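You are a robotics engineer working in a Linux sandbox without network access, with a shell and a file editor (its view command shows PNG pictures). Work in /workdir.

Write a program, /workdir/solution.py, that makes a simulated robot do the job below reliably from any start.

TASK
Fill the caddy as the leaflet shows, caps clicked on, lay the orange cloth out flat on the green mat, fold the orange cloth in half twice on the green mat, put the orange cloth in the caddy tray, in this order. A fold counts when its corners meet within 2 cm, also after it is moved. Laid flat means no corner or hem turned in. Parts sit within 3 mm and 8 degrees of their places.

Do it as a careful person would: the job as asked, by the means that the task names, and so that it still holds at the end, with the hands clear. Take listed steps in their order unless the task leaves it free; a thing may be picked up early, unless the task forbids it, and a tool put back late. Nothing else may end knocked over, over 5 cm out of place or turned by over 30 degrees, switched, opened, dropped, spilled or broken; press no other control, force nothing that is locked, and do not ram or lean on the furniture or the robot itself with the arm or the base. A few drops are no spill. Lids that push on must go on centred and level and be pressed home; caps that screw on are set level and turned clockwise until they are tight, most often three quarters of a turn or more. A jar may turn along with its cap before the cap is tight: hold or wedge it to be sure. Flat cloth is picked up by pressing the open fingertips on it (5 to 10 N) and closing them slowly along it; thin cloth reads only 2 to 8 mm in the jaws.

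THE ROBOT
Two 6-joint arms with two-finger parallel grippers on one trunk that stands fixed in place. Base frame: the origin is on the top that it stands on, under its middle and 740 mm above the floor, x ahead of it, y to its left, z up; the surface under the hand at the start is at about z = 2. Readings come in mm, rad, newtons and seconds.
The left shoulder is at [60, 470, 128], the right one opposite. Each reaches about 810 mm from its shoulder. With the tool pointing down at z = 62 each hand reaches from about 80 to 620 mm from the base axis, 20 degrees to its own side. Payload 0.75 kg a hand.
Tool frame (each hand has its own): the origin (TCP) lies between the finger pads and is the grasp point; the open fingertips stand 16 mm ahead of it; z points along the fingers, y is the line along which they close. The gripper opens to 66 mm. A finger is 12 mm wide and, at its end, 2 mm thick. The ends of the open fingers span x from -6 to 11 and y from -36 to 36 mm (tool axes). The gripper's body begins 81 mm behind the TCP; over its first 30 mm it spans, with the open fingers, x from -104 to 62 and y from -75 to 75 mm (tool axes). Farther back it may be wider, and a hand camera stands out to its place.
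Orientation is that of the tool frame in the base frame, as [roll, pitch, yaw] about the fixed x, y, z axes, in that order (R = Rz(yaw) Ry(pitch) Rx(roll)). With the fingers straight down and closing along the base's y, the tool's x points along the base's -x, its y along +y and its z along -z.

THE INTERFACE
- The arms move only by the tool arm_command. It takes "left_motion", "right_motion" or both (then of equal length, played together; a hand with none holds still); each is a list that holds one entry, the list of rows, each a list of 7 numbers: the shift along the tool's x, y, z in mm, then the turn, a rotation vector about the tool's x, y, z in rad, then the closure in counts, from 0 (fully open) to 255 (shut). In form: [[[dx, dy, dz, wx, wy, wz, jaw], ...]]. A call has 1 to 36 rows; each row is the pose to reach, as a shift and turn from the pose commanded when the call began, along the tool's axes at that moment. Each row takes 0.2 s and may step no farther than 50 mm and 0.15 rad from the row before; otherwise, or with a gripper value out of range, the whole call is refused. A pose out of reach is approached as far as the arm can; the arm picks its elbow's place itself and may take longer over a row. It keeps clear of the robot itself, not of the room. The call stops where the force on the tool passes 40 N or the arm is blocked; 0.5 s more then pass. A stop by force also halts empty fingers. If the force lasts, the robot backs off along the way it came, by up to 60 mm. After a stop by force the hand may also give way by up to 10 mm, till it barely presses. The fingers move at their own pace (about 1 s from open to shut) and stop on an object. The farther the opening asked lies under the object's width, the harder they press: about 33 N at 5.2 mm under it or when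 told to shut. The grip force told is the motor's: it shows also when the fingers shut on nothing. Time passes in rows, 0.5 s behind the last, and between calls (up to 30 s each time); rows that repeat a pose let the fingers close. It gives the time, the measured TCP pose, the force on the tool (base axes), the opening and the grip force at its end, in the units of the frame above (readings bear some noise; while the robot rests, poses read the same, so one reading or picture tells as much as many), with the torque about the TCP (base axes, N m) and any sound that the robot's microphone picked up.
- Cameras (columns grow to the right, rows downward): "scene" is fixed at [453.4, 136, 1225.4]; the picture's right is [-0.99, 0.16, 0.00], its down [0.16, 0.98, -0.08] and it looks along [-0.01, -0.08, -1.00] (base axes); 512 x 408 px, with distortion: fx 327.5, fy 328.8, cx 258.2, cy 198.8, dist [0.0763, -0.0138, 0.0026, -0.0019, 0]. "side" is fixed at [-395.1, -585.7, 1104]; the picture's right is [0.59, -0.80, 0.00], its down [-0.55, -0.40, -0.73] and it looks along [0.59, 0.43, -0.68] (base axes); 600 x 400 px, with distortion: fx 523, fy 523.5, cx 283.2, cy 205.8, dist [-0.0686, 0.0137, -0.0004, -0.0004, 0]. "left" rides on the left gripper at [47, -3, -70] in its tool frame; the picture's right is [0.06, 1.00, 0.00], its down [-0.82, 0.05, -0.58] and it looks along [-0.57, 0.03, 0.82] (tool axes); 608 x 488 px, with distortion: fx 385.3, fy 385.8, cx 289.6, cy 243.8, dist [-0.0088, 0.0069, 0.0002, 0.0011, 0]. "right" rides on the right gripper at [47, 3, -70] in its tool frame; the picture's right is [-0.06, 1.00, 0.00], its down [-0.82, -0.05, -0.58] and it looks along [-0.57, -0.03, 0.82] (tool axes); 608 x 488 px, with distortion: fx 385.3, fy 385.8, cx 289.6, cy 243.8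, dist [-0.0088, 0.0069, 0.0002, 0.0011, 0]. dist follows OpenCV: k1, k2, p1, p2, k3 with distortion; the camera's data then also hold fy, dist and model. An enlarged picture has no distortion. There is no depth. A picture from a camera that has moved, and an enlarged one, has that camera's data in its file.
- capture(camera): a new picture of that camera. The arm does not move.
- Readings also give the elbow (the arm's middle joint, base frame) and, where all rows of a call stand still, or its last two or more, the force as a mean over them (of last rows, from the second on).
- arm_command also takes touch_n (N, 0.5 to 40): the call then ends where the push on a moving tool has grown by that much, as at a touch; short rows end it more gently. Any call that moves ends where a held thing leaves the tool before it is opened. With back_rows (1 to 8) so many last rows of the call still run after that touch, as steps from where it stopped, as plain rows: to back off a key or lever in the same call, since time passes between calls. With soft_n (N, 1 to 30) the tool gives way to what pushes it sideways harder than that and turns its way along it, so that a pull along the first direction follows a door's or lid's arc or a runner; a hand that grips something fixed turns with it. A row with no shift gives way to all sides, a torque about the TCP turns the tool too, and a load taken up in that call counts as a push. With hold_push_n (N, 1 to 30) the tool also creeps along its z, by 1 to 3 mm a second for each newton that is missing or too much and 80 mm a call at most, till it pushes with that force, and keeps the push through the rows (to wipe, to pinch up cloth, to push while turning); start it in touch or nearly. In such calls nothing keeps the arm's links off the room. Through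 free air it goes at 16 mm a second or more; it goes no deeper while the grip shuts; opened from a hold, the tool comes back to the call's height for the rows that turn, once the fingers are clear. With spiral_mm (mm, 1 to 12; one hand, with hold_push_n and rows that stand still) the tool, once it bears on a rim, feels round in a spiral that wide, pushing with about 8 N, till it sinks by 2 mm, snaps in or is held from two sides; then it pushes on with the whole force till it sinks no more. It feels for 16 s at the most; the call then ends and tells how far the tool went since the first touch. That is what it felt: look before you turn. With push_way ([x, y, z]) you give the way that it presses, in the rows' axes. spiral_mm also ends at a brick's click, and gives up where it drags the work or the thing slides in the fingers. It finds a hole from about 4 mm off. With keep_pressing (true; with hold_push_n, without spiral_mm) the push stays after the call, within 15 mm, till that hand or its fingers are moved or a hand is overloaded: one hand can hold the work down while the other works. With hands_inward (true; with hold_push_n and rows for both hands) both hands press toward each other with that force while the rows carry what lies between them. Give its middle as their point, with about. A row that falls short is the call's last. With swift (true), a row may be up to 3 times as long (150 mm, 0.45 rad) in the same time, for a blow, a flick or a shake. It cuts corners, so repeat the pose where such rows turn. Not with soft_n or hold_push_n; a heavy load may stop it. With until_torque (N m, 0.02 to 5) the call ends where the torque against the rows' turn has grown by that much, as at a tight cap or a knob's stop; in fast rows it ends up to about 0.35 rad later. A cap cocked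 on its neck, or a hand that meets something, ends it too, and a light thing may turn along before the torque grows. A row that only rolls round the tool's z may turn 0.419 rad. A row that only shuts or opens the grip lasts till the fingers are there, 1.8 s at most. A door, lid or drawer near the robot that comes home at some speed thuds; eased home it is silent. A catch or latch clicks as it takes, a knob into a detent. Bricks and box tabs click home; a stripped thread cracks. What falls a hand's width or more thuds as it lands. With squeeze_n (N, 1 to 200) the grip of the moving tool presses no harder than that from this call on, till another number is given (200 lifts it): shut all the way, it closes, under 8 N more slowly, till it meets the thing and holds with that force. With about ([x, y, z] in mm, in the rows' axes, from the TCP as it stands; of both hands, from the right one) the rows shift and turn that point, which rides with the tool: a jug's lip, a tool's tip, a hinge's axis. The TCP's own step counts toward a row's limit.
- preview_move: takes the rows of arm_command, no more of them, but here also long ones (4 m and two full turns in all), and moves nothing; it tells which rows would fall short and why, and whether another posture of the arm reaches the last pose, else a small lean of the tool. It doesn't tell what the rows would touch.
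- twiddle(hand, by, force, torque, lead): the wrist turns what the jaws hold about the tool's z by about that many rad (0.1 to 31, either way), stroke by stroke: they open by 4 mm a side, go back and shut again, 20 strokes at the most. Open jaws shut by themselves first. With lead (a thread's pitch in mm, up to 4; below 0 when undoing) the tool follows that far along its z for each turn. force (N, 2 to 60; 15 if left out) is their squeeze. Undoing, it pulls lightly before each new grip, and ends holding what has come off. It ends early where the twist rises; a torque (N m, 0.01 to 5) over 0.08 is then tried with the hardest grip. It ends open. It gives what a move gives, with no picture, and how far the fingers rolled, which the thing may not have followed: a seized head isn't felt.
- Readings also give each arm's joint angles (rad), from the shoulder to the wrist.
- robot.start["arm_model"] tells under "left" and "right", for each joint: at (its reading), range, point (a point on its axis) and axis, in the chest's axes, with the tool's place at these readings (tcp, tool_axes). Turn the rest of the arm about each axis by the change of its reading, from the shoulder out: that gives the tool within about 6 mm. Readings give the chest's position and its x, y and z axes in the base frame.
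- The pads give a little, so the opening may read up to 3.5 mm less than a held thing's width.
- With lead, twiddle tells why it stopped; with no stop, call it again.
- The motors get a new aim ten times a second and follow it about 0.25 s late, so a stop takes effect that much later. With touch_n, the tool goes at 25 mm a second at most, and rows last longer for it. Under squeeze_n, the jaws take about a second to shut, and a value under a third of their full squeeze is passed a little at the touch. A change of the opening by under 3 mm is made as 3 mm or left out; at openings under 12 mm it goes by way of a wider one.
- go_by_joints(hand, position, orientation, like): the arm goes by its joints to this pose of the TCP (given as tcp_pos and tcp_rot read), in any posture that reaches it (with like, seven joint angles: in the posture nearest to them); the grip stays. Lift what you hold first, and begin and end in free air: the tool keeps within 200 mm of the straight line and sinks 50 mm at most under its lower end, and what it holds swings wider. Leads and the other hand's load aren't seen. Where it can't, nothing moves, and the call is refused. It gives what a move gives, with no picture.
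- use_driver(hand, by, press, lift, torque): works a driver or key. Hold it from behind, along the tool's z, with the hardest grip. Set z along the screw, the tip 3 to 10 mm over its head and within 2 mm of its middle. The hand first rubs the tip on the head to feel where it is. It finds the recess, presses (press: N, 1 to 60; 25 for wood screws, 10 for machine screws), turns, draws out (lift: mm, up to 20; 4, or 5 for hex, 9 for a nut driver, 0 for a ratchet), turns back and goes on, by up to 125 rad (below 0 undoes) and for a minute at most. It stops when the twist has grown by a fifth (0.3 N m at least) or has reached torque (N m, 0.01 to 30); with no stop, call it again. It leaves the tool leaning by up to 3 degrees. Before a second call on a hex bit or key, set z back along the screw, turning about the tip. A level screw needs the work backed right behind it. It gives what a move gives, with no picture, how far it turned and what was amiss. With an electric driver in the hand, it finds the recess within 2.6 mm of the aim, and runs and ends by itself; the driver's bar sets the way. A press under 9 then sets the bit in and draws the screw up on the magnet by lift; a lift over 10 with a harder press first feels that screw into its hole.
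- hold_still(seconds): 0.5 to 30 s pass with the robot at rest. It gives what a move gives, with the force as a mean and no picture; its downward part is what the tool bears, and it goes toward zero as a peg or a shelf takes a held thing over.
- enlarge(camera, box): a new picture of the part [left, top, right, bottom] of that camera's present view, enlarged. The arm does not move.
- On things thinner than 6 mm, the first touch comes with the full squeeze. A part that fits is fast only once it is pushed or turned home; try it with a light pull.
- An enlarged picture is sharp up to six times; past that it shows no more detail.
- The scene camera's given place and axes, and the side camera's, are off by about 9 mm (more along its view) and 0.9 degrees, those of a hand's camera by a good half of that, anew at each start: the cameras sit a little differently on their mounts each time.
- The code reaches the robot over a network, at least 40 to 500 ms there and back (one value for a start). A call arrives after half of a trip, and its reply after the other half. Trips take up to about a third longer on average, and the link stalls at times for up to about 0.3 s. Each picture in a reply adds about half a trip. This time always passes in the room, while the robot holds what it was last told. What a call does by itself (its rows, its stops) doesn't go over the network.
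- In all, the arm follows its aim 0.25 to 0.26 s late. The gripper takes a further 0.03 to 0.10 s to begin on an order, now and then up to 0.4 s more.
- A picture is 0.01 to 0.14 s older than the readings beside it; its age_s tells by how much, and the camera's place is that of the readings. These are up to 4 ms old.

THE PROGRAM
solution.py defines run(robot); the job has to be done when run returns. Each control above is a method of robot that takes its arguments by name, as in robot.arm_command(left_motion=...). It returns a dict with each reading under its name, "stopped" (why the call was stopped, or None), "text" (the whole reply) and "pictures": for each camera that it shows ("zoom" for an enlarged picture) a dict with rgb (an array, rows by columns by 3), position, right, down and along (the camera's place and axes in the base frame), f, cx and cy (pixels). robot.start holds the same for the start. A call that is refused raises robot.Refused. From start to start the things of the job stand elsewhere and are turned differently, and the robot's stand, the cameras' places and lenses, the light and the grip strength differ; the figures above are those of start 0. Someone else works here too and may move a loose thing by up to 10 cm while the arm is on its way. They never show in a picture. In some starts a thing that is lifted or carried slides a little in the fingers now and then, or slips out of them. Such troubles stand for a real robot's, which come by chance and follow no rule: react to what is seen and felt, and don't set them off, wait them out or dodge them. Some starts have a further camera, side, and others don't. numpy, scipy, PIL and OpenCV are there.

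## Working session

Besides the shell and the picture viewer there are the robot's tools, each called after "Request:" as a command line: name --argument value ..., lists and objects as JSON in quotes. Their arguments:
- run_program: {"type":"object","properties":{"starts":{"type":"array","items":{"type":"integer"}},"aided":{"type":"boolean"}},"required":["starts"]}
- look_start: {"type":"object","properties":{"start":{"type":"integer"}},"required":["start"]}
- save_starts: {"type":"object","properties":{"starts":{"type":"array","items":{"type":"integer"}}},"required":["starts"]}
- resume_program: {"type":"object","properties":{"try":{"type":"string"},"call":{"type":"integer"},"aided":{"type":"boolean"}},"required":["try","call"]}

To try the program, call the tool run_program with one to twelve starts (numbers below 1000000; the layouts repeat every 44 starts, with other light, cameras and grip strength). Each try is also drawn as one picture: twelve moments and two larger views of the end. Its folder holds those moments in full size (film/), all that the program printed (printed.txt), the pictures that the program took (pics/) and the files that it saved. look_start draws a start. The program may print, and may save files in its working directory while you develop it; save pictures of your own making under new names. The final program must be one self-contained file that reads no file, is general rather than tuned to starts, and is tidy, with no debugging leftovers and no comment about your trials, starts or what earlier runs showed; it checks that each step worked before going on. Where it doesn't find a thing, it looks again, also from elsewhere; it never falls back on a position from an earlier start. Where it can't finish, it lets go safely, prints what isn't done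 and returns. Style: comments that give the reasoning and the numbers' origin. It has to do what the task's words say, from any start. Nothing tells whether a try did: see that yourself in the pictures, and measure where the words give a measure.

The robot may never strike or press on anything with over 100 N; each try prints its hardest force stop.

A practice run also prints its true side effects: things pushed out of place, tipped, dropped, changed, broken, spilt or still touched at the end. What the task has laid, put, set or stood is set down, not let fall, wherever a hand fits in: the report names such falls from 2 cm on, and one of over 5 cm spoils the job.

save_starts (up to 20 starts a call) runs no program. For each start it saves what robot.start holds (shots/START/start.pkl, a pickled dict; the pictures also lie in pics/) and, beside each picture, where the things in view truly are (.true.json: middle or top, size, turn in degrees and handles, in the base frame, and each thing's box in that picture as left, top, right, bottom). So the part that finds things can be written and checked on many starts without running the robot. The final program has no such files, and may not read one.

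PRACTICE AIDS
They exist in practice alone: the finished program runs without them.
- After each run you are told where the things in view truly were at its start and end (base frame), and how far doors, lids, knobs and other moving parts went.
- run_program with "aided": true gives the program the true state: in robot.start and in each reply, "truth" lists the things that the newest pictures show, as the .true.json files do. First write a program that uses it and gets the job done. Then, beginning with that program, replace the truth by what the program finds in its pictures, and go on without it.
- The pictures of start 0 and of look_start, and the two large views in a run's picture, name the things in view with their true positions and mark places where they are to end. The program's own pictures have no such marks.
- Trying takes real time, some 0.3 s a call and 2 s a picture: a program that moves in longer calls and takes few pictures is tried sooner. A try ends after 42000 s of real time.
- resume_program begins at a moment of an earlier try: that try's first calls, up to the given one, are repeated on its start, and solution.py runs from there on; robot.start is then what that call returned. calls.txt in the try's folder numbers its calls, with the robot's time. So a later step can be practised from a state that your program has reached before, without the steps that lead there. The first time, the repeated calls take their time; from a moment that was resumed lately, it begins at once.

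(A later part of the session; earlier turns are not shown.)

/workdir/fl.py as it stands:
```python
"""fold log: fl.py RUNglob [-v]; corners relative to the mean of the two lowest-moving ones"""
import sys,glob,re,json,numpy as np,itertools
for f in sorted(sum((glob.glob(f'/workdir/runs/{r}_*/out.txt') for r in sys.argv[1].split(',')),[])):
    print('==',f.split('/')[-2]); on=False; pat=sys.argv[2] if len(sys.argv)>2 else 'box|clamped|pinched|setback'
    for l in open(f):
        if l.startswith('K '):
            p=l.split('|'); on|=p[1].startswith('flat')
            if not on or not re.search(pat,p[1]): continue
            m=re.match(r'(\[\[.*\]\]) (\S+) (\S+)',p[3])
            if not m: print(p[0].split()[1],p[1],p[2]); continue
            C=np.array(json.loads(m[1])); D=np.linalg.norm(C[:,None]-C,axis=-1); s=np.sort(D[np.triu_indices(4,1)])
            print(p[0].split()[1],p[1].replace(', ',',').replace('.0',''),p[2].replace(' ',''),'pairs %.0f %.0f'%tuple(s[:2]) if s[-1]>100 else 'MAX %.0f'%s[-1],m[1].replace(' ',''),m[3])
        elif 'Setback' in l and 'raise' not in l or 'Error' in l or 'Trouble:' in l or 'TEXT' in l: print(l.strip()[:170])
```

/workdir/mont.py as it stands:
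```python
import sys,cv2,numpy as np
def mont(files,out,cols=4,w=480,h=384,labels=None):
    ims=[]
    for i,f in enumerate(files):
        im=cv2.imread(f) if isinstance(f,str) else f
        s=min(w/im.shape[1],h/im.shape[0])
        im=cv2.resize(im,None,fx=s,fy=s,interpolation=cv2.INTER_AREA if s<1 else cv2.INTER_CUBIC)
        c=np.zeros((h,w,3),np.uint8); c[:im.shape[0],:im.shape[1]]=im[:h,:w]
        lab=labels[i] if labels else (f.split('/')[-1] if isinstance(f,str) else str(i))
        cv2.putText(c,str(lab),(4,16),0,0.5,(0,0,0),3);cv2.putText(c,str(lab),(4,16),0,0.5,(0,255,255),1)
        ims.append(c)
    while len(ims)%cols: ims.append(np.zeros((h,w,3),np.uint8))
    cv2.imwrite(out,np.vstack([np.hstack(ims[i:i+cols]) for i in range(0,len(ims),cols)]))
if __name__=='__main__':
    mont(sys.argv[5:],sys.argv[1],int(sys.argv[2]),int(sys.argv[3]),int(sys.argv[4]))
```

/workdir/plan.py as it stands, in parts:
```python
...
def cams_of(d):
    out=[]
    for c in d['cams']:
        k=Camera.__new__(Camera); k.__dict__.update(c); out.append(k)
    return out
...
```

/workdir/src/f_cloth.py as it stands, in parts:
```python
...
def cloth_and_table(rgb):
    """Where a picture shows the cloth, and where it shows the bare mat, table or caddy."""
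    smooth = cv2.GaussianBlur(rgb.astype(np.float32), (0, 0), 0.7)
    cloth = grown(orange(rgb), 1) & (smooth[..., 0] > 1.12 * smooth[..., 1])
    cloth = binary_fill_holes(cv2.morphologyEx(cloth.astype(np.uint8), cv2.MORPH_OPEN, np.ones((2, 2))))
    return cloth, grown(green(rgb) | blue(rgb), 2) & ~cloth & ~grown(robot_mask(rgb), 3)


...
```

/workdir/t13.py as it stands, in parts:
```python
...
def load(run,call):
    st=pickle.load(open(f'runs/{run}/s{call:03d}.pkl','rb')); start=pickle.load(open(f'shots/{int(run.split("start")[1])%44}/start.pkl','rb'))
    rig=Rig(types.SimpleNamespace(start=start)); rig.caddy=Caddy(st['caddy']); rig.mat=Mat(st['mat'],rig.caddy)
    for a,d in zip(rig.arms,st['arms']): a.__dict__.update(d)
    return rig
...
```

```bash
cd /workdir; python3 kl.py 055 22,26,35,38,10 'square|stroked' | grep -v "square 0.[0-7]" | sed 's/\[6[0-9.]*, 6[0-9.]*\]//; s/hidden/h/; s/\.0\b//g' | cut -c1-230 | head -90
```

```text
22 
  #150 square 0.928 sides [268. 262. 260. 267.] flaws [1.  0.9 2.4 6.1] off 64 h 0  [[175,-178,3],[439,-210,3],[459,55,3],[191,91,6]] 0.9412
  #160 stroked [[42, 34], [64, 11]] [13.8, 13.4] [[227,-191,5],[501,-194,3],[493,81,2],[215,79,4]] 0.9810
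  #166 square 0.971 sides [274. 269. 270. 266.] flaws [0.4 1.4 0.4 0.8] off 8 h 0  [[227,-190,5],[501,-192,3],[492,82,3],[216,79,4]] 0.9810
  #174 stroked [[-2, 10], [-14, -8]] [13.4, 13.8] [[214,-195,2],[490,-195,3],[489,78,3],[215,86,3]] 1.08
  #183 square 0.976 sides [272. 269. 273. 273.] flaws [0.6 0.9 0.7 3.1] off 12 h 0  [[214,-191,4],[490,-195,3],[489,78,3],[214,85,4]] 1.08
  #194 stroked [[37, 10], [35, -5]] [14.2, 14.2] [[246,-194,5],[523,-194,3],[520,78,3],[242,82,4]] 0.988
  #201 square 0.982 sides [273. 269. 271. 273.] flaws [0.8 1.5 0.5 0.5] off 25 h 0  [[246,-193,5],[522,-194,3],[519,79,4],[242,82,4]] 0.988
  #210 stroked [[-21, 7], [-25, -4]] [14.2, 14.2] [[221,-194,5],[497,-199,3],[500,74,4],[224,88,3]] 0.998
  #219 square 0.976 sides [273. 268. 272. 273.] flaws [0.8 0.6 0.6 9.8] off 10 h 0  [[220,-189,5],[494,-198,3],[500,74,4],[224,88,4]] 0.998
  #243 square 0.964 sides [254. 266. 275. 273.] flaws [1.3 2.1 0.5 0.6] off 48 h 0  [[269,-201,3],[543,-192,3],[515,79,3],[258,74,3]] 0.9814
  #252 stroked [[-36, 15], [-48, 3]] [13.4, 13.9] [[222,-194,3],[496,-196,3],[497,73,3],[224,87,3]] 1.08
  #261 square 0.981 sides [270. 266. 271. 273.] flaws [0.8 1.1 2.1 0.5] off 11 h 0  [[222,-192,4],[495,-196,3],[496,73,3],[224,85,3]] 0.998
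26 
  #165 square 0.923 sides [265. 240. 266. 252.] flaws [1.  3.7 1.1 1. ] off 54 h 0  [[482,45,5],[430,-197,3],[179,-168,1],[218,87,14]] 0.9318
  #175 stroked [[16, 41], [54, -5]] [13.3, 14] [[488,72,3],[480,-195,2],[221,-192,3],[220,67,13]] 0.9713
  #181 square 0.957 sides [265. 257. 274. 256.] flaws [0.6 3.2 0.6 1.3] off 17 h 0  [[488,74,5],[485,-193,3],[221,-193,3],[219,67,11]] 0.9711
  #190 stroked [[-36, 20], [-36, -7]] [13.7, 14] [[465,63,4],[454,-198,3],[189,-195,1],[191,85,2]] 0.9711
  #199 square 0.959 sides [272. 251. 271. 266.] flaws [0.5 2.  1.7 0.9] off 40 h 0  [[465,63,4],[453,-198,3],[187,-190,1],[192,81,13]] 0.9713
  #209 stroked [[33, 28], [40, -6]] [13.3, 13.3] [[486,79,3],[493,-200,3],[223,-196,3],[211,69,12]] 0.9912
  #215 square 0.976 sides [270. 268. 268. 263.] flaws [0.8 1.9 1.2 1. ] off 13 h 0  [[485,79,5],[493,-194,3],[223,-196,3],[212,69,12]] 0.9812
  #224 stroked [[-32, 17], [-40, -4]] [13.7, 13.7] [[458,70,4],[454,-197,3],[185,-194,1],[186,84,5]] 0.978
  #233 square 0.965 sides [270. 264. 268. 266.] flaws [0.6 1.8 1.4 1. ] off 48 h 0  [[458,70,5],[453,-197,3],[183,-189,1],[186,82,13]] 0.9713
35 
  #94 square 0.934 sides [268. 249. 251. 272.] flaws [0.8 4.5 1.3 1.1] off 54 h 0  [[176,-182,1],[429,-192,3],[459,60,3],[189,88,1]] 0.9511
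  #102 stroked [[37, 30], [54, -5]] [13, 13.4] [[216,-192,4],[478,-192,2],[483,76,3],[208,71,3]] 0.9712
  #108 square 0.958 sides [271. 260. 275. 261.] flaws [0.5 4.5 0.7 0.8] off 14 h 0  [[217,-192,4],[478,-187,3],[483,76,3],[208,71,3]] 0.9712
  #115 stroked [[-32, 15], [-40, -8]] [13.9, 13.4] [[174,-191,1],[433,-188,3],[450,68,3],[178,86,1]] 0.989
  #124 square 0.958 sides [269. 255. 268. 269.] flaws [0.6 4.4 5.9 0.6] off 54 h 0  [[172,-187,1],[432,-188,3],[450,68,3],[178,86,1]] 0.988
  #134 stroked [[47, 21], [54, -8]] [13, 13.4] [[216,-188,3],[478,-188,2],[490,80,3],[213,81,3]] 0.9911
  #140 square 0.975 sides [272. 260. 274. 267.] flaws [0.6 4.1 0.7 0.5] off 11 h 0  [[217,-189,3],[478,-183,3],[489,80,3],[213,81,3]] 0.9811
  #148 stroked [[-35, 6], [-37, -12]] [13.1, 14.1] [[186,-195,2],[445,-186,3],[459,72,3],[183,85,1]] 0.997
  #157 square 0.968 sides [273. 255. 268. 271.] flaws [0.7 4.6 4.4 0.7] off 43 h 0  [[184,-188,1],[443,-185,3],[459,72,3],[184,85,1]] 0.987
  #185 square 0.949 sides [256. 267. 261. 273.] flaws [4.3 1.9 2.4 1.2] off 48 h 0  [[460,-183,3],[446,75,3],[188,81,1],[195,-194,1]] 0.9711
  #195 stroked [[48, 2], [38, -16]] [13.8, 13.8] [[495,-194,2],[491,69,2],[227,83,3],[221,-192,3]] 1.08
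  #201 square 0.991 sides [261. 272. 272. 273.] flaws [4.6 2.3 0.4 0.4] off 11 h 0  [[495,-195,3],[490,68,3],[227,83,3],[221,-192,3]] 1.08
  #210 stroked [[-41, 3], [-31, -9]] [14.1, 13.8] [[466,-192,3],[454,69,3],[190,83,3],[193,-197,3]] 1.08
  #219 square 0.973 sides [261. 269. 264. 274.] flaws [4.8 0.9 2.7 0.8] off 43 h 0  [[464,-191,3],[452,70,3],[190,84,1],[190,-192,1]] 0.998
  #229 stroked [[43, 7], [35, -8]] [13.1, 14.2] [[492,-191,2],[487,66,2],[223,86,3],[217,-191,3]] 0.998
  #235 square 0.982 sides [259. 268. 273. 273.] flaws [4.6 1.4 0.4 0.6] off 10 h 0  [[492,-192,3],[485,66,3],[223,86,3],[217,-191,3]] 1.07
  #244 stroked [[-41, 1], [-31, -10]] [13.9, 14.4] [[463,-193,3],[450,68,3],[188,83,1],[189,-196,1]] 0.987
  #253 square 0.966 sides [259. 270. 268. 272.] flaws [4.4 0.9 1.6 6.9] off 46 h 0  [[461,-192,3],[448,69,3],[187,83,1],[187,-192,1]] 1.08
  #281 square 0.949 sides [267. 265. 258. 269.] flaws [1.3 1.1 1.1 2.6] off 45 h 0  [[183,-187,1],[452,-200,3],[462,70,3],[192,82,2]] 0.9713
38 
  #129 square 0.925 sides [263. 255. 237. 270.] flaws [4.6 1.  2.2 1.1] off 63 h 0  [[433,-249,5],[441,12,11],[190,56,2],[206,-189,24]] 0.9324
  #140 stroked [[45, 42], [63, 12]] [14.2, 14.1] [[494,-229,2],[473,39,10],[206,39,4],[258,-195,26]] 0.9626
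  #146 square 0.953 sides [265. 274. 239. 266.] flaws [2.6 2.2 3.1 1.9] off 38 h 0  [[495,-226,5],[471,39,11],[206,39,3],[259,-195,26]] 0.9626
  #153 stroked [[-15, 19], [-64, -4]] [14.4, 14.2] [[431,-255,5],[452,9,11],[196,62,3],[186,-201,16]] 0.9716
  #162 square 0.951 sides [270. 258. 251. 271.] flaws [4.3 0.7 3.8 1.8] off 69 h 0  [[427,-254,5],[451,8,11],[195,64,3],[193,-192,22]] 0.9622
  #171 stroked [[36, 41], [69, 12]] [14.2, 13.7] [[493,-236,2],[477,33,3],[213,43,3],[255,-202,23]] 0.9623
  #179 square 0.955 sides [261. 277. 247. 266.] flaws [2.5 1.1 3.7 1.3] off 32 h 0  [[495,-231,5],[478,34,9],[213,43,3],[255,-202,23]] 0.9623
  #188 stroked [[-18, 16], [-55, -5]] [14.2, 12.9] [[442,-253,5],[460,11,9],[199,59,2],[201,-200,3]] 0.979
  #197 square 0.952 sides [263. 266. 245. 275.] flaws [3.5 1.3 2.7 1.3] off 57 h 0  [[439,-252,5],[459,9,9],[199,60,3],[204,-194,9]] 0.9713
10 
  #213 square 0.872 sides [263. 258. 255. 243.] flaws [1.2 0.4 0.9 0.8] off 63 h 0  [[174,112,7],[209,-134,3],[468,-134,5],[435,128,1]] 0.8717
  #222 stroked [[56, -7], [26, -35]] [13.3, 14] [[221,122,11],[215,-140,6],[490,-160,2],[486,116,3]] 0.9517
  #229 square 0.941 sides [262. 273. 272. 257.] flaws [0.6 0.4 0.5 1.5] off 55 h 0  [[223,122,12],[216,-140,6],[488,-161,5],[486,113,3]] 0.9417
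  #238 stroked [[-15, 8], [-7, -19]] [13.3, 13.3] [[208,129,2],[208,-153,3],[481,-158,5],[479,110,3]] 0.9911
  #247 square 0.962 sides [269. 263. 270. 271.] flaws [1.1 0.4 0.6 0.4] off 45 h 0  [[210,127,3],[208,-150,5],[481,-158,5],[479,110,3]] 0.9711
```

```bash
cd /workdir; python3 fl.py 055 'lifted|before|slid|clamped' | grep -v -e TEXT -e Trouble | cut -c1-200 | head -50; ls runs/055_start1/pics | tail -30 | tr '\n' ' '; ls runs/055_start33/pics | tail -8 | tr '\n' ' '
```

```text
== 055_start1
#167 lifted [[501,-15],[497,-142],[221,-145]] [253,-49,,68] [,258,-199,,294]  [1.7,65.8] pairs 1 13 [[220,-146,3],[489,-157,11],[498,-151,3],[221,-146,3]] 78.0
#173 before [254,-50,,72] [228,-87,,36]  [1.7,65.8] pairs 1 13 [[220,-144,3],[489,-157,11],[498,-151,3],[221,-143,3]] 81.0
#177 slid [254,-50,,72] [256,-87,,35]  [1.7,65.8] pairs 1 13 [[221,-143,3],[489,-157,11],[498,-151,3],[221,-142,3]] 82.0
#182 slid [254,-50,,74] [,258,-114,,,36]  [1.7,65.8] pairs 11 13 [[226,-147,10],[489,-157,11],[498,-151,3],[225,-138,3]] 83.0
#184 clamped [255,-50,,74] [,245,-114,,,21]  [1.7,1.3] pairs 13 23 [[232,-147,22],[489,-157,11],[498,-151,3],[222,-138,3]] 83.0
== 055_start10
== 055_start14
== 055_start2
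== 055_start22
== 055_start23
#213 lifted [[494,-14],[491,-140],[217,-136]] [249,-47,,68] [,255,-198,,295]  [1.8,65.8] pairs 4 6 [[487,-156,5],[486,-150,4],[215,-135,3],[218,-138,4]] 78.0
#219 before [250,-49,,72] [225,-78,,35]  [1.8,65.8] pairs 4 6 [[487,-156,5],[486,-150,4],[215,-134,3],[218,-136,4]] 81.0
#224 slid [250,-49,,72] [254,-78,,35]  [1.8,65.5] pairs 4 6 [[487,-156,5],[486,-150,4],[215,-133,3],[218,-136,4]] 82.0
#228 slid [250,-49,,74] [,252,-105,,,35]  [1.8,65.5] pairs 6 8 [[487,-156,5],[486,-150,4],[221,-141,9],[222,-144,16]] 83.0
#230 clamped [250,-49,,74] [,245,-111,,,24]  [1.8,1.8] pairs 6 20 [[486,-156,5],[485,-150,4],[241,-141,19],[228,-150,31]] 83.0
== 055_start26
== 055_start3
#167 lifted [[499,-29],[495,-150],[222,-146]] [253,-50,,67] [,263,-196,,293]  [1.6,65.6] pairs 5 6 [[226,-147,4],[498,-148,6],[496,-153,3],[221,-146,3]] 77.0
#171 before [255,-50,,69] [232,-87,,35]  [1.6,65.6] pairs 5 6 [[226,-146,4],[498,-148,6],[496,-153,3],[221,-145,3]] 80.0
#173 slid [255,-51,,71] [259,-83,,35]  [1.6,65.6] pairs 5 6 [[226,-146,3],[498,-148,6],[496,-153,3],[221,-144,3]] 81.0
#175 slid [256,-51,,71] [,259,-113,,,33]  [1.6,65.6] pairs 4 6 [[229,-151,9],[498,-148,5],[496,-153,3],[225,-150,10]] 81.0
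#177 clamped [256,-51,,72] [,245,-115,,,22]  [1.6,1.9] pairs 6 11 [[237,-156,31],[498,-148,6],[496,-153,3],[228,-152,27]] 82.0
== 055_start33
#177 lifted [[485,-22],[483,-129],[209,-139]] [245,-47,,71] [,251,-200,,291]  [1.7,65.7] pairs 5 7 [[208,-141,5],[478,-160,4],[482,-163,3],[212,-135,5]] 80.0
#180 before [246,-48,,73] [213,-80,,36]  [1.7,65.5] pairs 5 8 [[208,-139,4],[478,-160,4],[482,-163,3],[213,-133,5]] 83.0
#185 slid [246,-49,,74] [245,-75,,37]  [1.7,65.0] pairs 5 8 [[208,-139,4],[478,-160,4],[482,-163,3],[213,-133,5]] 84.0
#190 slid [246,-49,,76] [,247,-111,,,36]  [1.7,63.6] pairs 4 22 [[208,-147,18],[479,-160,4],[482,-163,3],[222,-138,3]] 85.0
<run_path>.Setback: the left hand cannot reach [ 295. -142.  314.]
== 055_start35
== 055_start38
== 055_start9
#162 lifted [[487,-15],[491,-144],[214,-156]] [245,-59,,70] [,255,-197,,296]  [1.9,65.8] pairs 2 5 [[213,-159,7],[486,-156,4],[491,-155,4],[213,-158,5]] 79.0
#168 before [245,-60,,73] [220,-99,,37]  [1.9,65.8] pairs 3 5 [[213,-157,7],[486,-156,4],[491,-155,4],[213,-156,4]] 83.0
#171 slid [246,-60,,75] [246,-97,,36]  [1.9,65.8] pairs 3 5 [[213,-157,7],[486,-156,4],[491,-155,4],[213,-156,4]] 84.0
#175 slid [246,-60,,75] [,249,-123,,,36]  [1.9,65.8] pairs 4 5 [[216,-159,16],[486,-156,4],[491,-155,4],[215,-155,15]] 84.0
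#177 clamped [247,-61,,75] [,242,-126,,,25]  [1.9,2.2] pairs 5 13 [[231,-164,39],[486,-156,4],[491,-155,4],[223,-156,33]] 85.0
214_right.json 214_right.png 216_right.json 216_right.png 224_right.json 224_right.png 225_left.json 225_left.png 227_right.json 227_right.png 229_right.json 229_right.png 233_left.json 233_left.png 234_right.json 234_right.png 238_left.json 238_left.png 243_left.json 243_left.png 245_left.json 245_left.png 252_left.json 252_left.png 255_left.json 255_left.png 258_left.json 258_left.png 259_right.json 259_right.png 207_right.json 207_right.png 211_right.json 211_right.png 216_right.json 216_right.png 221_right.json 221_right.png 
```

```bash
cd /workdir; cat pl2.py; W=420 COLS=4 HALF=200 python3 pl2.py 055 22:183,219 35:201,140 26:215 38:162 10:247 22:261 2>&1 | head; cp v/a.png v/p1.png; ls runs/055_start1/pics | grep png | awk -F_ '$1>185 && $1<232' | tr '\n' ' '; ls runs/055_start33/pics | grep png | tail -8 | tr '\n' ' '
```

```text
# pl2.py RUN start:call,call ... : plan views of chosen outlines -> v/a.png
from plan import *
ims=[];lab=[]
for a in sys.argv[2:]:
    s,cs=a.split(':')
    for c in cs.split(','): ims.append(show(f'runs/{sys.argv[1]}_start{s}/o{int(c):03d}.pkl',int(os.environ.get('HALF',170)))); lab.append(f'{s} {c}')
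w=int(os.environ.get('W',340)); mont(ims,'v/a.png',int(os.environ.get('COLS',5)),w,w,lab)
196_right.png 198_right.png 204_right.png 209_right.png 214_right.png 216_right.png 224_right.png 225_left.png 227_right.png 229_right.png 178_right.png 185_left.png 186_right.png 205_right.png 207_right.png 211_right.png 216_right.png 221_right.png 
```

View /workdir/v/p1.png

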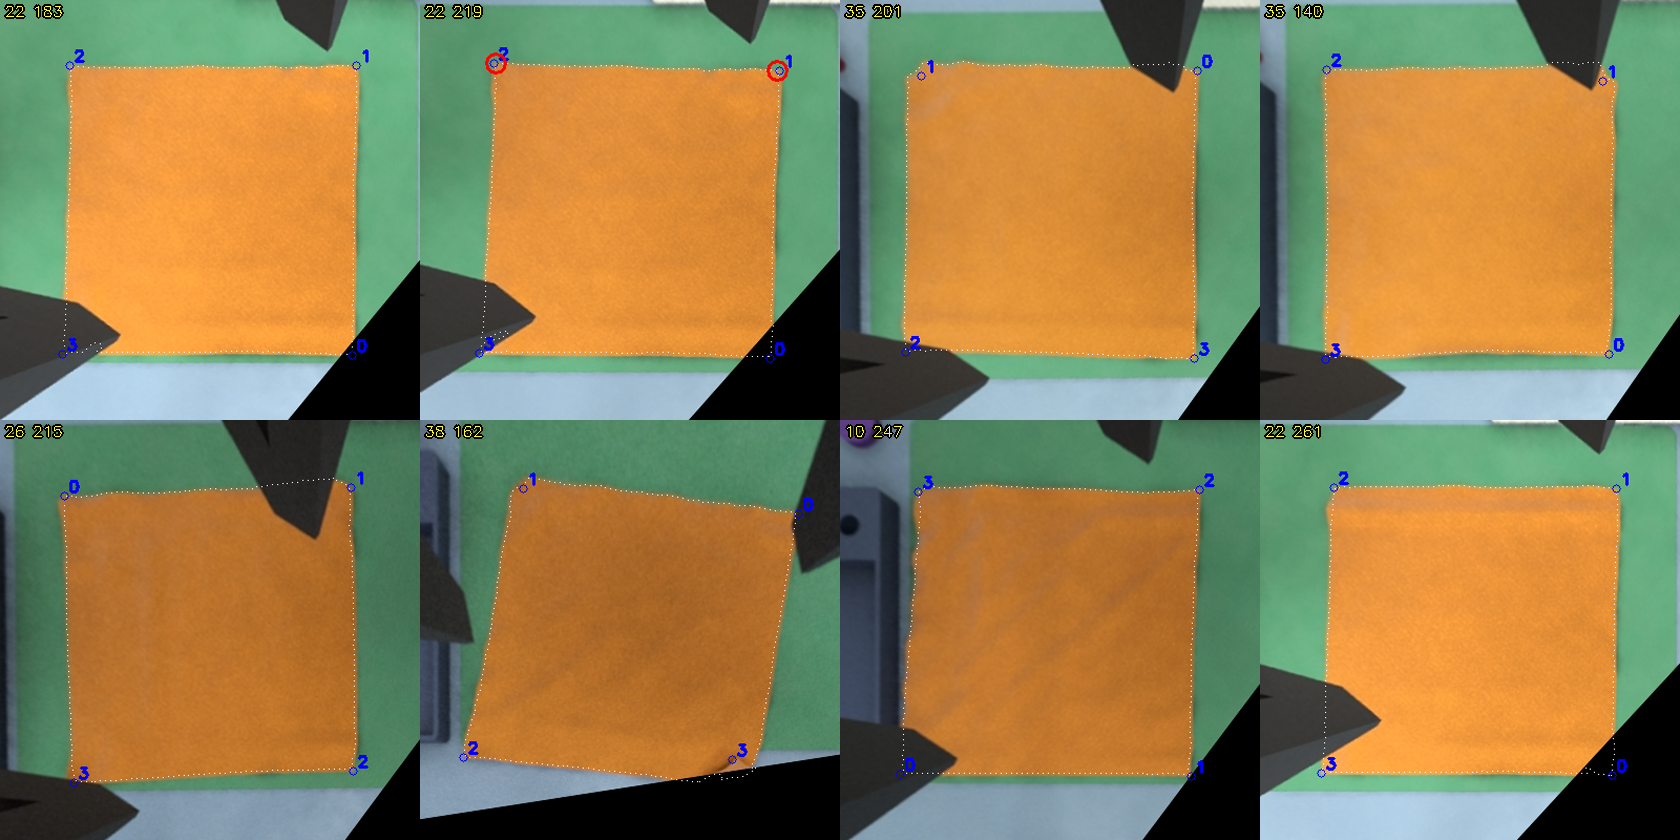

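```bash
cd /workdir; a=runs/055_start1/pics; b=runs/055_start33/pics; python3 mont.py v/m.png 4 456 366 $a/198_right.png $a/204_right.png $a/209_right.png $a/214_right.png $b/207_right.png $b/211_right.png $b/216_right.png $b/221_right.png
```

```text
(no output)
```

View /workdir/v/m.png

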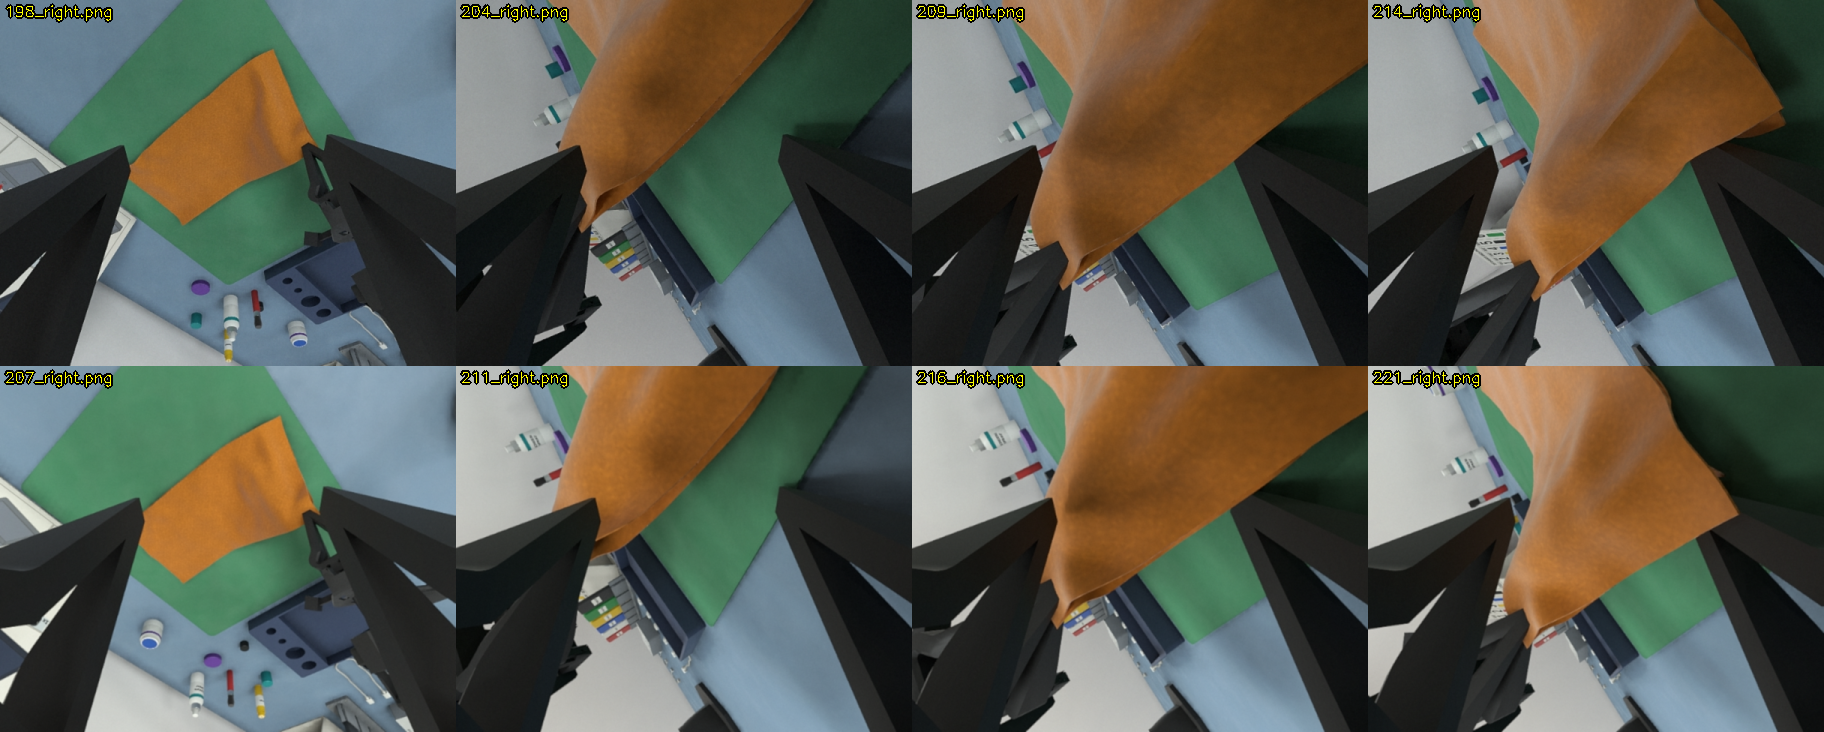

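```bash
cd /workdir; grep -n "def robot_mask\|def finger_cover\|def green\|def blue\|def orange\|def finger_points\|def white_balance" -A9 src/a_core.py src/b_sight.py src/d_parts.py | cut -d- -f3- | head -110; cat plan.py | head -30
```

```text
src/b_sight.py:24:def orange(rgb):
    hue, saturation, value = hsv(rgb)
    return (hue > 14) & (hue < 42) & (saturation > 0.45) & (value > 22)


src/b_sight.py:29:def green(rgb):
    hue, saturation, value = hsv(rgb)
    return (hue > 105) & (hue < 168) & (saturation > 0.24) & (value > 45)


src/b_sight.py:34:def white_balance(rgb):
    """Gains for red, green and blue that take a camera's colour cast out; None if it doesn't show the mat.

    None of them is under 1, so that what is overexposed stays white.
    """
    mat = rgb[~grown(~green(rgb), 3)]
    if len(mat) < 1500:
        return None
    gains = MAT_COLOUR / np.median(mat, 0)
    return gains / gains.min()

src/b_sight.py:57:def robot_mask(rgb):
    """The robot's fingers and links: near black, and reaching in from the picture's border."""
    smooth = cv2.GaussianBlur(rgb.astype(np.float32), (0, 0), 1.0)
    dark = (smooth.max(2) < 62) & (np.abs(smooth[..., 2] - smooth[..., 0]) < 12)
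    labels = cv2.connectedComponents(cv2.morphologyEx(dark.astype(np.uint8), cv2.MORPH_OPEN, np.ones((7, 7))))[1]
    border = np.r_[labels[0], labels[-1], labels[:, 0], labels[:, -1]]
    return np.isin(labels, border[border > 0])


def straight_edge(first, last, outward, cue):

src/b_sight.py:328:def blue(rgb):
    """The table or the caddy."""
    hue, saturation, value = hsv(rgb)
    return (hue > 185) & (hue < 245) & (saturation > 0.08) & (value > 40)


def find_mat(camera, caddy):
    share, place = find_rectangle(camera, 1.0 * green(camera.rgb) - blue(camera.rgb), MAT_HALF, MAT_TOP)
    return Mat(place, caddy) if share > 0.1 else None


src/d_parts.py:249:def finger_cover(camera, pose, width):
    """A picture of labels with -1 on the hand's own fingers."""
    cover = np.zeros(camera.rgb.shape[:2], np.int32)
    points = finger_points(width)
    for side in (-1, 1):
        finger = pose[0] + points[(points[:, 1] * side > 0) & (points[:, 2] > -50)] @ pose[1].T
        cv2.fillConvexPoly(cover, cv2.convexHull(camera.project(finger).astype(np.int32)), -1)
    return cover



src/d_parts.py:274:def finger_points(width):
    """The fingers taper toward their ends: 10 by 2 mm there, 54 by 24 mm at the body."""
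    return np.array([(x, side * (width / 2 + out), TIP[2] - back) for back in (0, 8, 16, 28, 42, 60, 80)
                     for x in np.linspace(-2 - 0.25 * back, 8 + 0.2 * back, 2 + back // 25)
                     for out in (0, min(2.5 + 0.3 * back, 24)) for side in (-1, 1)])


def box_gap(points, low, high):
    beyond = np.maximum(np.asarray(low) - points, points - np.asarray(high))
    return length(np.maximum(beyond, 0)) + np.minimum(beyond.max(-1), 0)
# plan.py RUNPREFIX starts... : plan views of saved outlines (o*.pkl) with true corners -> v/a.png
from off import *
from mont import mont
def cams_of(d):
    out=[]
    for c in d['cams']:
        k=Camera.__new__(Camera); k.__dict__.update(c); out.append(k)
    return out
def ortho(cam,mid,half=215,cell=1.,z=3):
    n=int(2*half/cell); g=np.indices((n,n))*cell; P=np.stack([mid[0]+half-g[0],mid[1]+half-g[1],np.full((n,n),z)],-1); u=cam.project(P).astype(np.float32)
    return cv2.remap(cam.rgb[...,::-1],u[...,0],u[...,1],cv2.INTER_LINEAR),(lambda p:(int((mid[1]+half-p[1])/cell),int((mid[0]+half-p[0])/cell)))
def show(f,half=215):
    d=pickle.load(open(f,'rb')); cams=cams_of(d); o=Outline(cams,d['around']); mid=(o.rim.max(0)+o.rim.min(0))/2
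    k=int(np.argmax([(orange(ortho(c,mid,half)[0][...,::-1])).sum()*-c.axes[2,2] for c in cams])); im,px=ortho(cams[k],mid,half)
    for p in o.rim[::5]: cv2.circle(im,px(p),0,(255,255,255))
    for i,c in enumerate(d['C']): cv2.circle(im,px(c),4,(255,0,0),1); cv2.putText(im,str(i),px(c+[4,-4,0]),0,.5,(255,0,0),2)
    for a,b in d['marks']: cv2.circle(im,px(a),9,(0,0,255),2)
    return im
if __name__=='__main__':
    ims=[];lab=[]; cols=int(os.environ.get('COLS',6)); skip=int(os.environ.get('SKIP',1))
    for s in sys.argv[2:]:
        fs=sorted(glob.glob(f'runs/{sys.argv[1]}_start{s}/o*.pkl'))[skip:skip+cols]
        ims+=[show(f) for f in fs]+[np.zeros((9,9,3),np.uint8)]*(cols-len(fs)); lab+=[f'{s} {f[-7:-4]}' for f in fs]+['']*(cols-len(fs))
    w=int(os.environ.get('W',270)); mont(ims,'v/a.png',cols,w,w,lab)
```

```bash
cd /workdir; python3 fl.py 054,053,051,050,047 'slid|clamped|over' | grep -v -e TEXT -e Trouble -e Setback| awk '/^==/{h=$0;next}{if(h)print h;h="";print}' | sed 's/\[[0-9]*,-*[0-9]*,,[0-9]*\] //; s/\[\[4[0-9]*,-*[0-9]*\],\[4[0-9]*,-*[0-9]*\]\]//' | cut -c1-170 | head -70
```

```text
== 047_start12
#185 slid [250,-85,,34]  [2.0,66.0] pairs 5 6 [[490,-155,3],[216,-139,3],[212,-143,3],[485,-157,3]] 86.0
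#187 slid [,250,-116,,,34]  [2.0,66.0] pairs 5 5 [[490,-155,3],[218,-144,7],[217,-149,6],[485,-157,3]] 86.0
#188 clamped [,232,-116,,,22]  [2.0,2.0] pairs 4 10 [[489,-155,3],[218,-145,21],[217,-154,25],[485,-157,3]] 87.0
#192 over  [,470,-126,,,15]  [2.0,2.0] MAX 30 [[485,-157,3],[473,-156,30],[477,-164,29],[483,-161,3]] 30.0
== 050_start4
#437 slid [259,-87,,35]  [1.7,65.4] pairs 2 16 [[218,-144,4],[482,-154,13],[494,-155,3],[218,-146,3]] 83.0
#441 slid [,258,-117,,,35]  [1.7,65.7] pairs 2 16 [[219,-146,18],[482,-154,13],[494,-155,3],[220,-147,16]] 84.0
#442 clamped [,248,-116,,,24]  [1.7,1.9] pairs 5 16 [[223,-149,35],[482,-154,13],[494,-155,3],[226,-147,32]] 85.0
#448 over  [,470,-123,,,15]  [1.9,2.1] MAX 39 [[469,-149,37],[479,-155,12],[487,-157,3],[468,-152,36]] 37.0
== 050_start7
#438 slid [251,-88,,35]  [1.8,65.8] pairs 3 12 [[213,-146,3],[216,-134,3],[487,-153,3],[485,-151,4]] 86.0
#439 slid [,251,-114,,,35]  [1.8,65.8] pairs 3 11 [[216,-149,6],[217,-141,14],[487,-153,3],[485,-151,4]] 87.0
#440 clamped [,234,-113,,,23]  [1.8,1.9] pairs 3 22 [[221,-156,19],[219,-136,29],[487,-153,3],[484,-152,4]] 86.0
#446 over  [,469,-117,,,15]  [1.9,1.8] MAX 37 [[459,-148,29],[467,-137,32],[482,-155,3],[481,-153,4]] 34.0
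== 051_start14
#215 slid [238,-82,,34]  [1.8,66.0] pairs 6 6 [[200,-141,3],[475,-161,3],[479,-157,3],[205,-138,3]] 82.0
#216 slid [,237,-110,,,33]  [1.8,66.0] pairs 6 6 [[202,-145,5],[475,-161,3],[479,-157,3],[206,-141,3]] 83.0
#217 clamped [,226,-115,,,22]  [1.8,1.8] pairs 6 21 [[209,-153,31],[475,-161,3],[479,-157,3],[211,-139,15]] 83.0
#223 over  [,453,-130,,,16]  [2.1,1.8] MAX 40 [[457,-162,36],[476,-161,3],[479,-157,3],[450,-160,24]] 36.0
== 051_start19
#160 slid [257,-85,,35]  [1.9,65.8] pairs 2 5 [[220,-145,4],[497,-152,6],[497,-153,4],[219,-140,3]] 85.0
#161 slid [,258,-113,,,35]  [1.9,65.5] pairs 2 5 [[222,-152,16],[497,-152,6],[497,-153,4],[221,-147,17]] 85.0
#162 clamped [,245,-117,,,24]  [1.9,1.9] pairs 2 6 [[227,-155,32],[497,-152,6],[496,-153,4],[225,-149,33]] 86.0
#165 over  [,472,-116,,,15]  [1.6,1.9] MAX 40 [[477,-146,40],[491,-154,6],[491,-155,4],[476,-145,40]] 40.0
== 051_start22
#158 slid [255,-83,,34]  [1.8,65.8] pairs 2 7 [[219,-139,9],[491,-157,3],[492,-155,3],[215,-138,3]] 85.0
#162 slid [,255,-110,,,35]  [1.8,65.8] pairs 2 2 [[221,-141,17],[491,-157,3],[492,-155,3],[219,-140,16]] 86.0
#163 clamped [,245,-111,,,24]  [1.8,1.9] pairs 2 8 [[230,-144,37],[491,-157,3],[492,-155,3],[226,-140,31]] 87.0
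#169 over  [,464,-124,,,13]  [1.9,1.9] MAX 40 [[470,-155,33],[489,-157,3],[491,-155,3],[467,-153,35]] 35.0
== 051_start9
#195 slid [247,-81,,35]  [1.9,65.3] pairs 3 4 [[206,-138,3],[481,-161,6],[482,-160,3],[207,-134,3]] 83.0
#199 slid [,246,-112,,,35]  [1.9,65.5] pairs 3 5 [[208,-143,16],[481,-161,6],[482,-160,3],[211,-139,14]] 84.0
#200 clamped [,232,-109,,,24]  [1.9,1.9] pairs 3 9 [[213,-145,33],[481,-161,6],[482,-160,3],[215,-137,29]] 84.0
#206 over  [,463,-120,,,15]  [1.9,1.9] MAX 37 [[466,-153,33],[478,-162,5],[478,-160,3],[459,-145,31]] 33.0
== 053_start19
#202 slid [256,-87,,34]  [1.9,65.8] pairs 6 10 [[493,-159,9],[491,-149,7],[216,-145,4],[218,-143,9]] 84.0
#203 slid [,254,-116,,,34]  [1.9,65.7] pairs 4 10 [[493,-159,9],[491,-149,7],[218,-150,15],[218,-146,16]] 84.0
#204 clamped [,244,-122,,,22]  [1.9,1.9] pairs 7 10 [[493,-159,9],[491,-149,7],[224,-154,30],[226,-150,35]] 85.0
#210 over  [,470,-117,,,11]  [1.8,1.9] MAX 32 [[487,-158,9],[486,-150,6],[470,-148,34],[472,-144,33]] 34.0
== 053_start22
#354 slid [256,-86,,36]  [2.2,65.8] pairs 5 5 [[219,-145,10],[490,-155,3],[495,-154,3],[217,-144,5]] 85.0
#356 slid [,255,-114,,,35]  [2.2,65.8] pairs 2 5 [[222,-147,17],[490,-155,3],[495,-154,3],[220,-146,16]] 85.0
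#357 clamped [,239,-115,,,22]  [2.2,1.9] pairs 5 5 [[228,-150,31],[490,-155,3],[495,-154,3],[224,-149,29]] 86.0
#362 over  [,476,-123,,,16]  [2.2,1.9] MAX 32 [[485,-155,31],[489,-157,3],[491,-155,3],[482,-155,34]] 35.0
== 054_start1
#159 slid [242,-85,,34]  [1.7,65.8] pairs 2 2 [[205,-143,4],[479,-162,4],[480,-163,3],[203,-142,4]] 83.0
#160 slid [,244,-113,,,34]  [1.7,65.9] pairs 1 1 [[208,-150,17],[479,-162,4],[480,-163,4],[207,-149,17]] 84.0
#161 clamped [,232,-116,,,22]  [1.7,2.0] pairs 2 6 [[219,-154,37],[479,-162,4],[480,-163,3],[214,-153,34]] 84.0
#167 over  [,450,-133,,,12]  [1.8,1.9] MAX 42 [[451,-164,33],[480,-162,5],[480,-163,4],[451,-164,34]] 34.0
== 054_start10
#218 slid [251,-82,,34]  [2.0,65.9] pairs 6 33 [[211,-138,3],[477,-159,8],[475,-156,3],[220,-106,6]] 78.0
#222 slid [,250,-112,,,34]  [2.0,65.9] pairs 6 31 [[216,-148,7],[477,-159,8],[475,-156,3],[218,-119,17]] 79.0
#223 clamped [,233,-109,,,21]  [2.0,2.0] pairs 6 41 [[215,-152,25],[477,-159,8],[475,-156,3],[220,-111,29]] 79.0
#229 over  [,462,-122,,,15]  [2.0,2.0] MAX 46 [[462,-159,36],[473,-159,9],[470,-158,3],[463,-123,32]] 36.0
== 054_start14
#170 slid [245,-86,,35]  [1.8,66.0] pairs 1 6 [[205,-141,4],[476,-162,5],[481,-160,3],[204,-141,3]] 82.0
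#171 slid [,241,-115,,,34]  [1.8,66.0] pairs 0 6 [[210,-144,3],[476,-162,5],[481,-160,3],[210,-144,3]] 82.0
#172 clamped [,231,-119,,,23]  [1.8,2.1] pairs 6 29 [[215,-155,35],[476,-162,5],[481,-160,3],[213,-137,12]] 83.0
#175 over  [,458,-135,,,17]  [1.8,2.1] MAX 47 [[461,-164,37],[476,-164,5],[480,-161,3],[438,-154,23]] 37.0
== 054_start22
#216 slid [256,-90,,34]  [1.8,65.8] pairs 2 4 [[218,-151,4],[493,-156,3],[493,-152,3],[217,-149,3]] 85.0
#217 slid [,254,-118,,,34]  [1.8,65.8] pairs 2 4 [[220,-156,13],[493,-156,3],[493,-152,3],[220,-154,13]] 85.0
#218 clamped [,240,-122,,,22]  [1.8,1.9] pairs 4 10 [[230,-161,34],[493,-156,3],[493,-152,3],[223,-157,28]] 86.0
#224 over  [,471,-126,,,16]  [1.9,1.9] MAX 37 [[478,-157,36],[489,-156,3],[487,-153,3],[472,-158,36]] 37.0
== 054_start3
#176 slid [256,-84,,37]  [1.6,65.9] pairs 3 8 [[219,-141,4],[488,-154,9],[493,-156,3],[216,-140,3]] 82.0
#180 slid [,255,-112,,,37]  [1.6,65.9] pairs 7 8 [[223,-145,9],[488,-154,9],[493,-156,3],[224,-141,3]] 83.0
#181 clamped [,243,-114,,,24]  [1.6,2.2] pairs 8 33 [[229,-154,24],[488,-154,9],[493,-156,3],[230,-128,3]] 83.0
#184 over  [,471,-125,,,15]  [1.6,2.2] MAX 46 [[483,-158,31],[488,-158,6],[492,-156,3],[448,-143,10]] 32.0
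```

```bash
cd /workdir; cat > t40.py <<'EOF'
from plan import *
ims=[]
for f in sys.argv[1:]:
    d=pickle.load(open(f,'rb')); cams=cams_of(d)
    for c in cams[:2]:
        cl,ba=cloth_and_table(c.rgb); im=c.rgb[...,::-1].copy(); im[ba]=im[ba]*0.6+np.array([100,0,100])*.9; im[cl]=im[cl]*.6+np.array([0,90,0]); ims.append(im)
mont(ims,'v/a.png',2,608,488,['']*len(ims))
EOF
python3 t40.py runs/055_start22/o219.pkl 2>&1 | head
```

```text
(no output)
```

View /workdir/v/a.png

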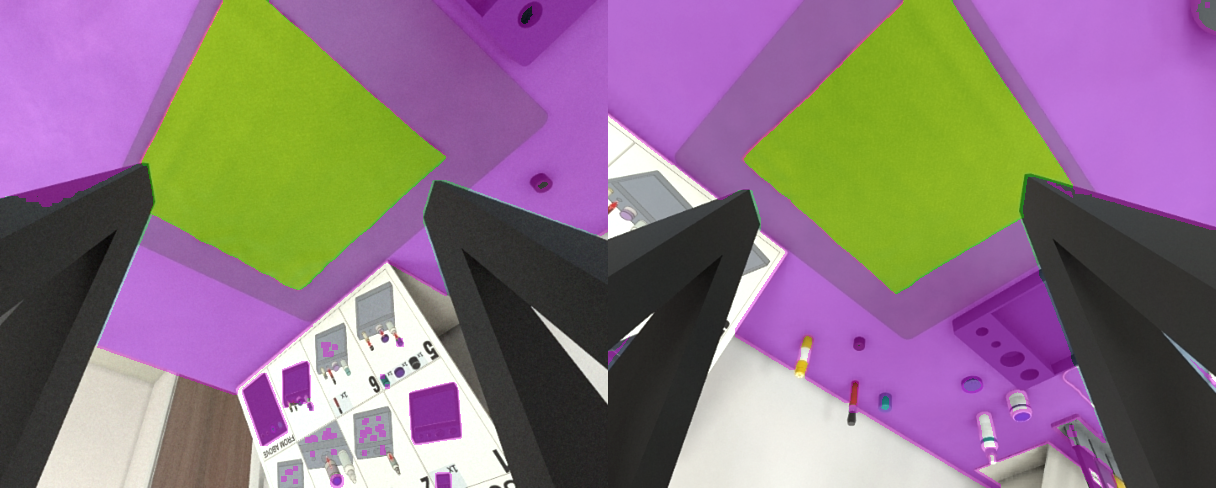

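```bash
cd /workdir; for s in 2 10 14 38; do echo -n "$s: "; grep -E "\|(far|apex|trail)" runs/055_start$s/out.txt | awk '{print $2, $5}' | tr -d '|' | tr '\n' ' '; echo; done
```

```text
2: #38 trail #48 far #80 trail #91 far #114 apex #155 trail #174 trail #186 far #208 apex #232 trail #243 far #264 apex #272 trail 
10: #38 trail #52 far #80 trail #92 far #122 trail #132 far #154 apex #162 trail #173 far #191 apex 
14: #38 trail #49 far #69 apex #77 trail #89 far #111 apex #133 trail #145 far #166 apex #191 trail #202 far #223 apex #242 trail 
38: #38 trail #48 far #67 apex #75 trail #88 far #107 apex #197 trail #210 far #229 apex #237 trail #248 far #268 apex #304 trail 
```

```bash
cd /workdir; W=300 COLS=6 HALF=215 python3 pl2.py 055 2:243,264,186,208 10:132,154 14:49,69,89,111,145,166 38:48,67,210,229,248,268 2>&1 | head -3
```

```text
(no output)
```

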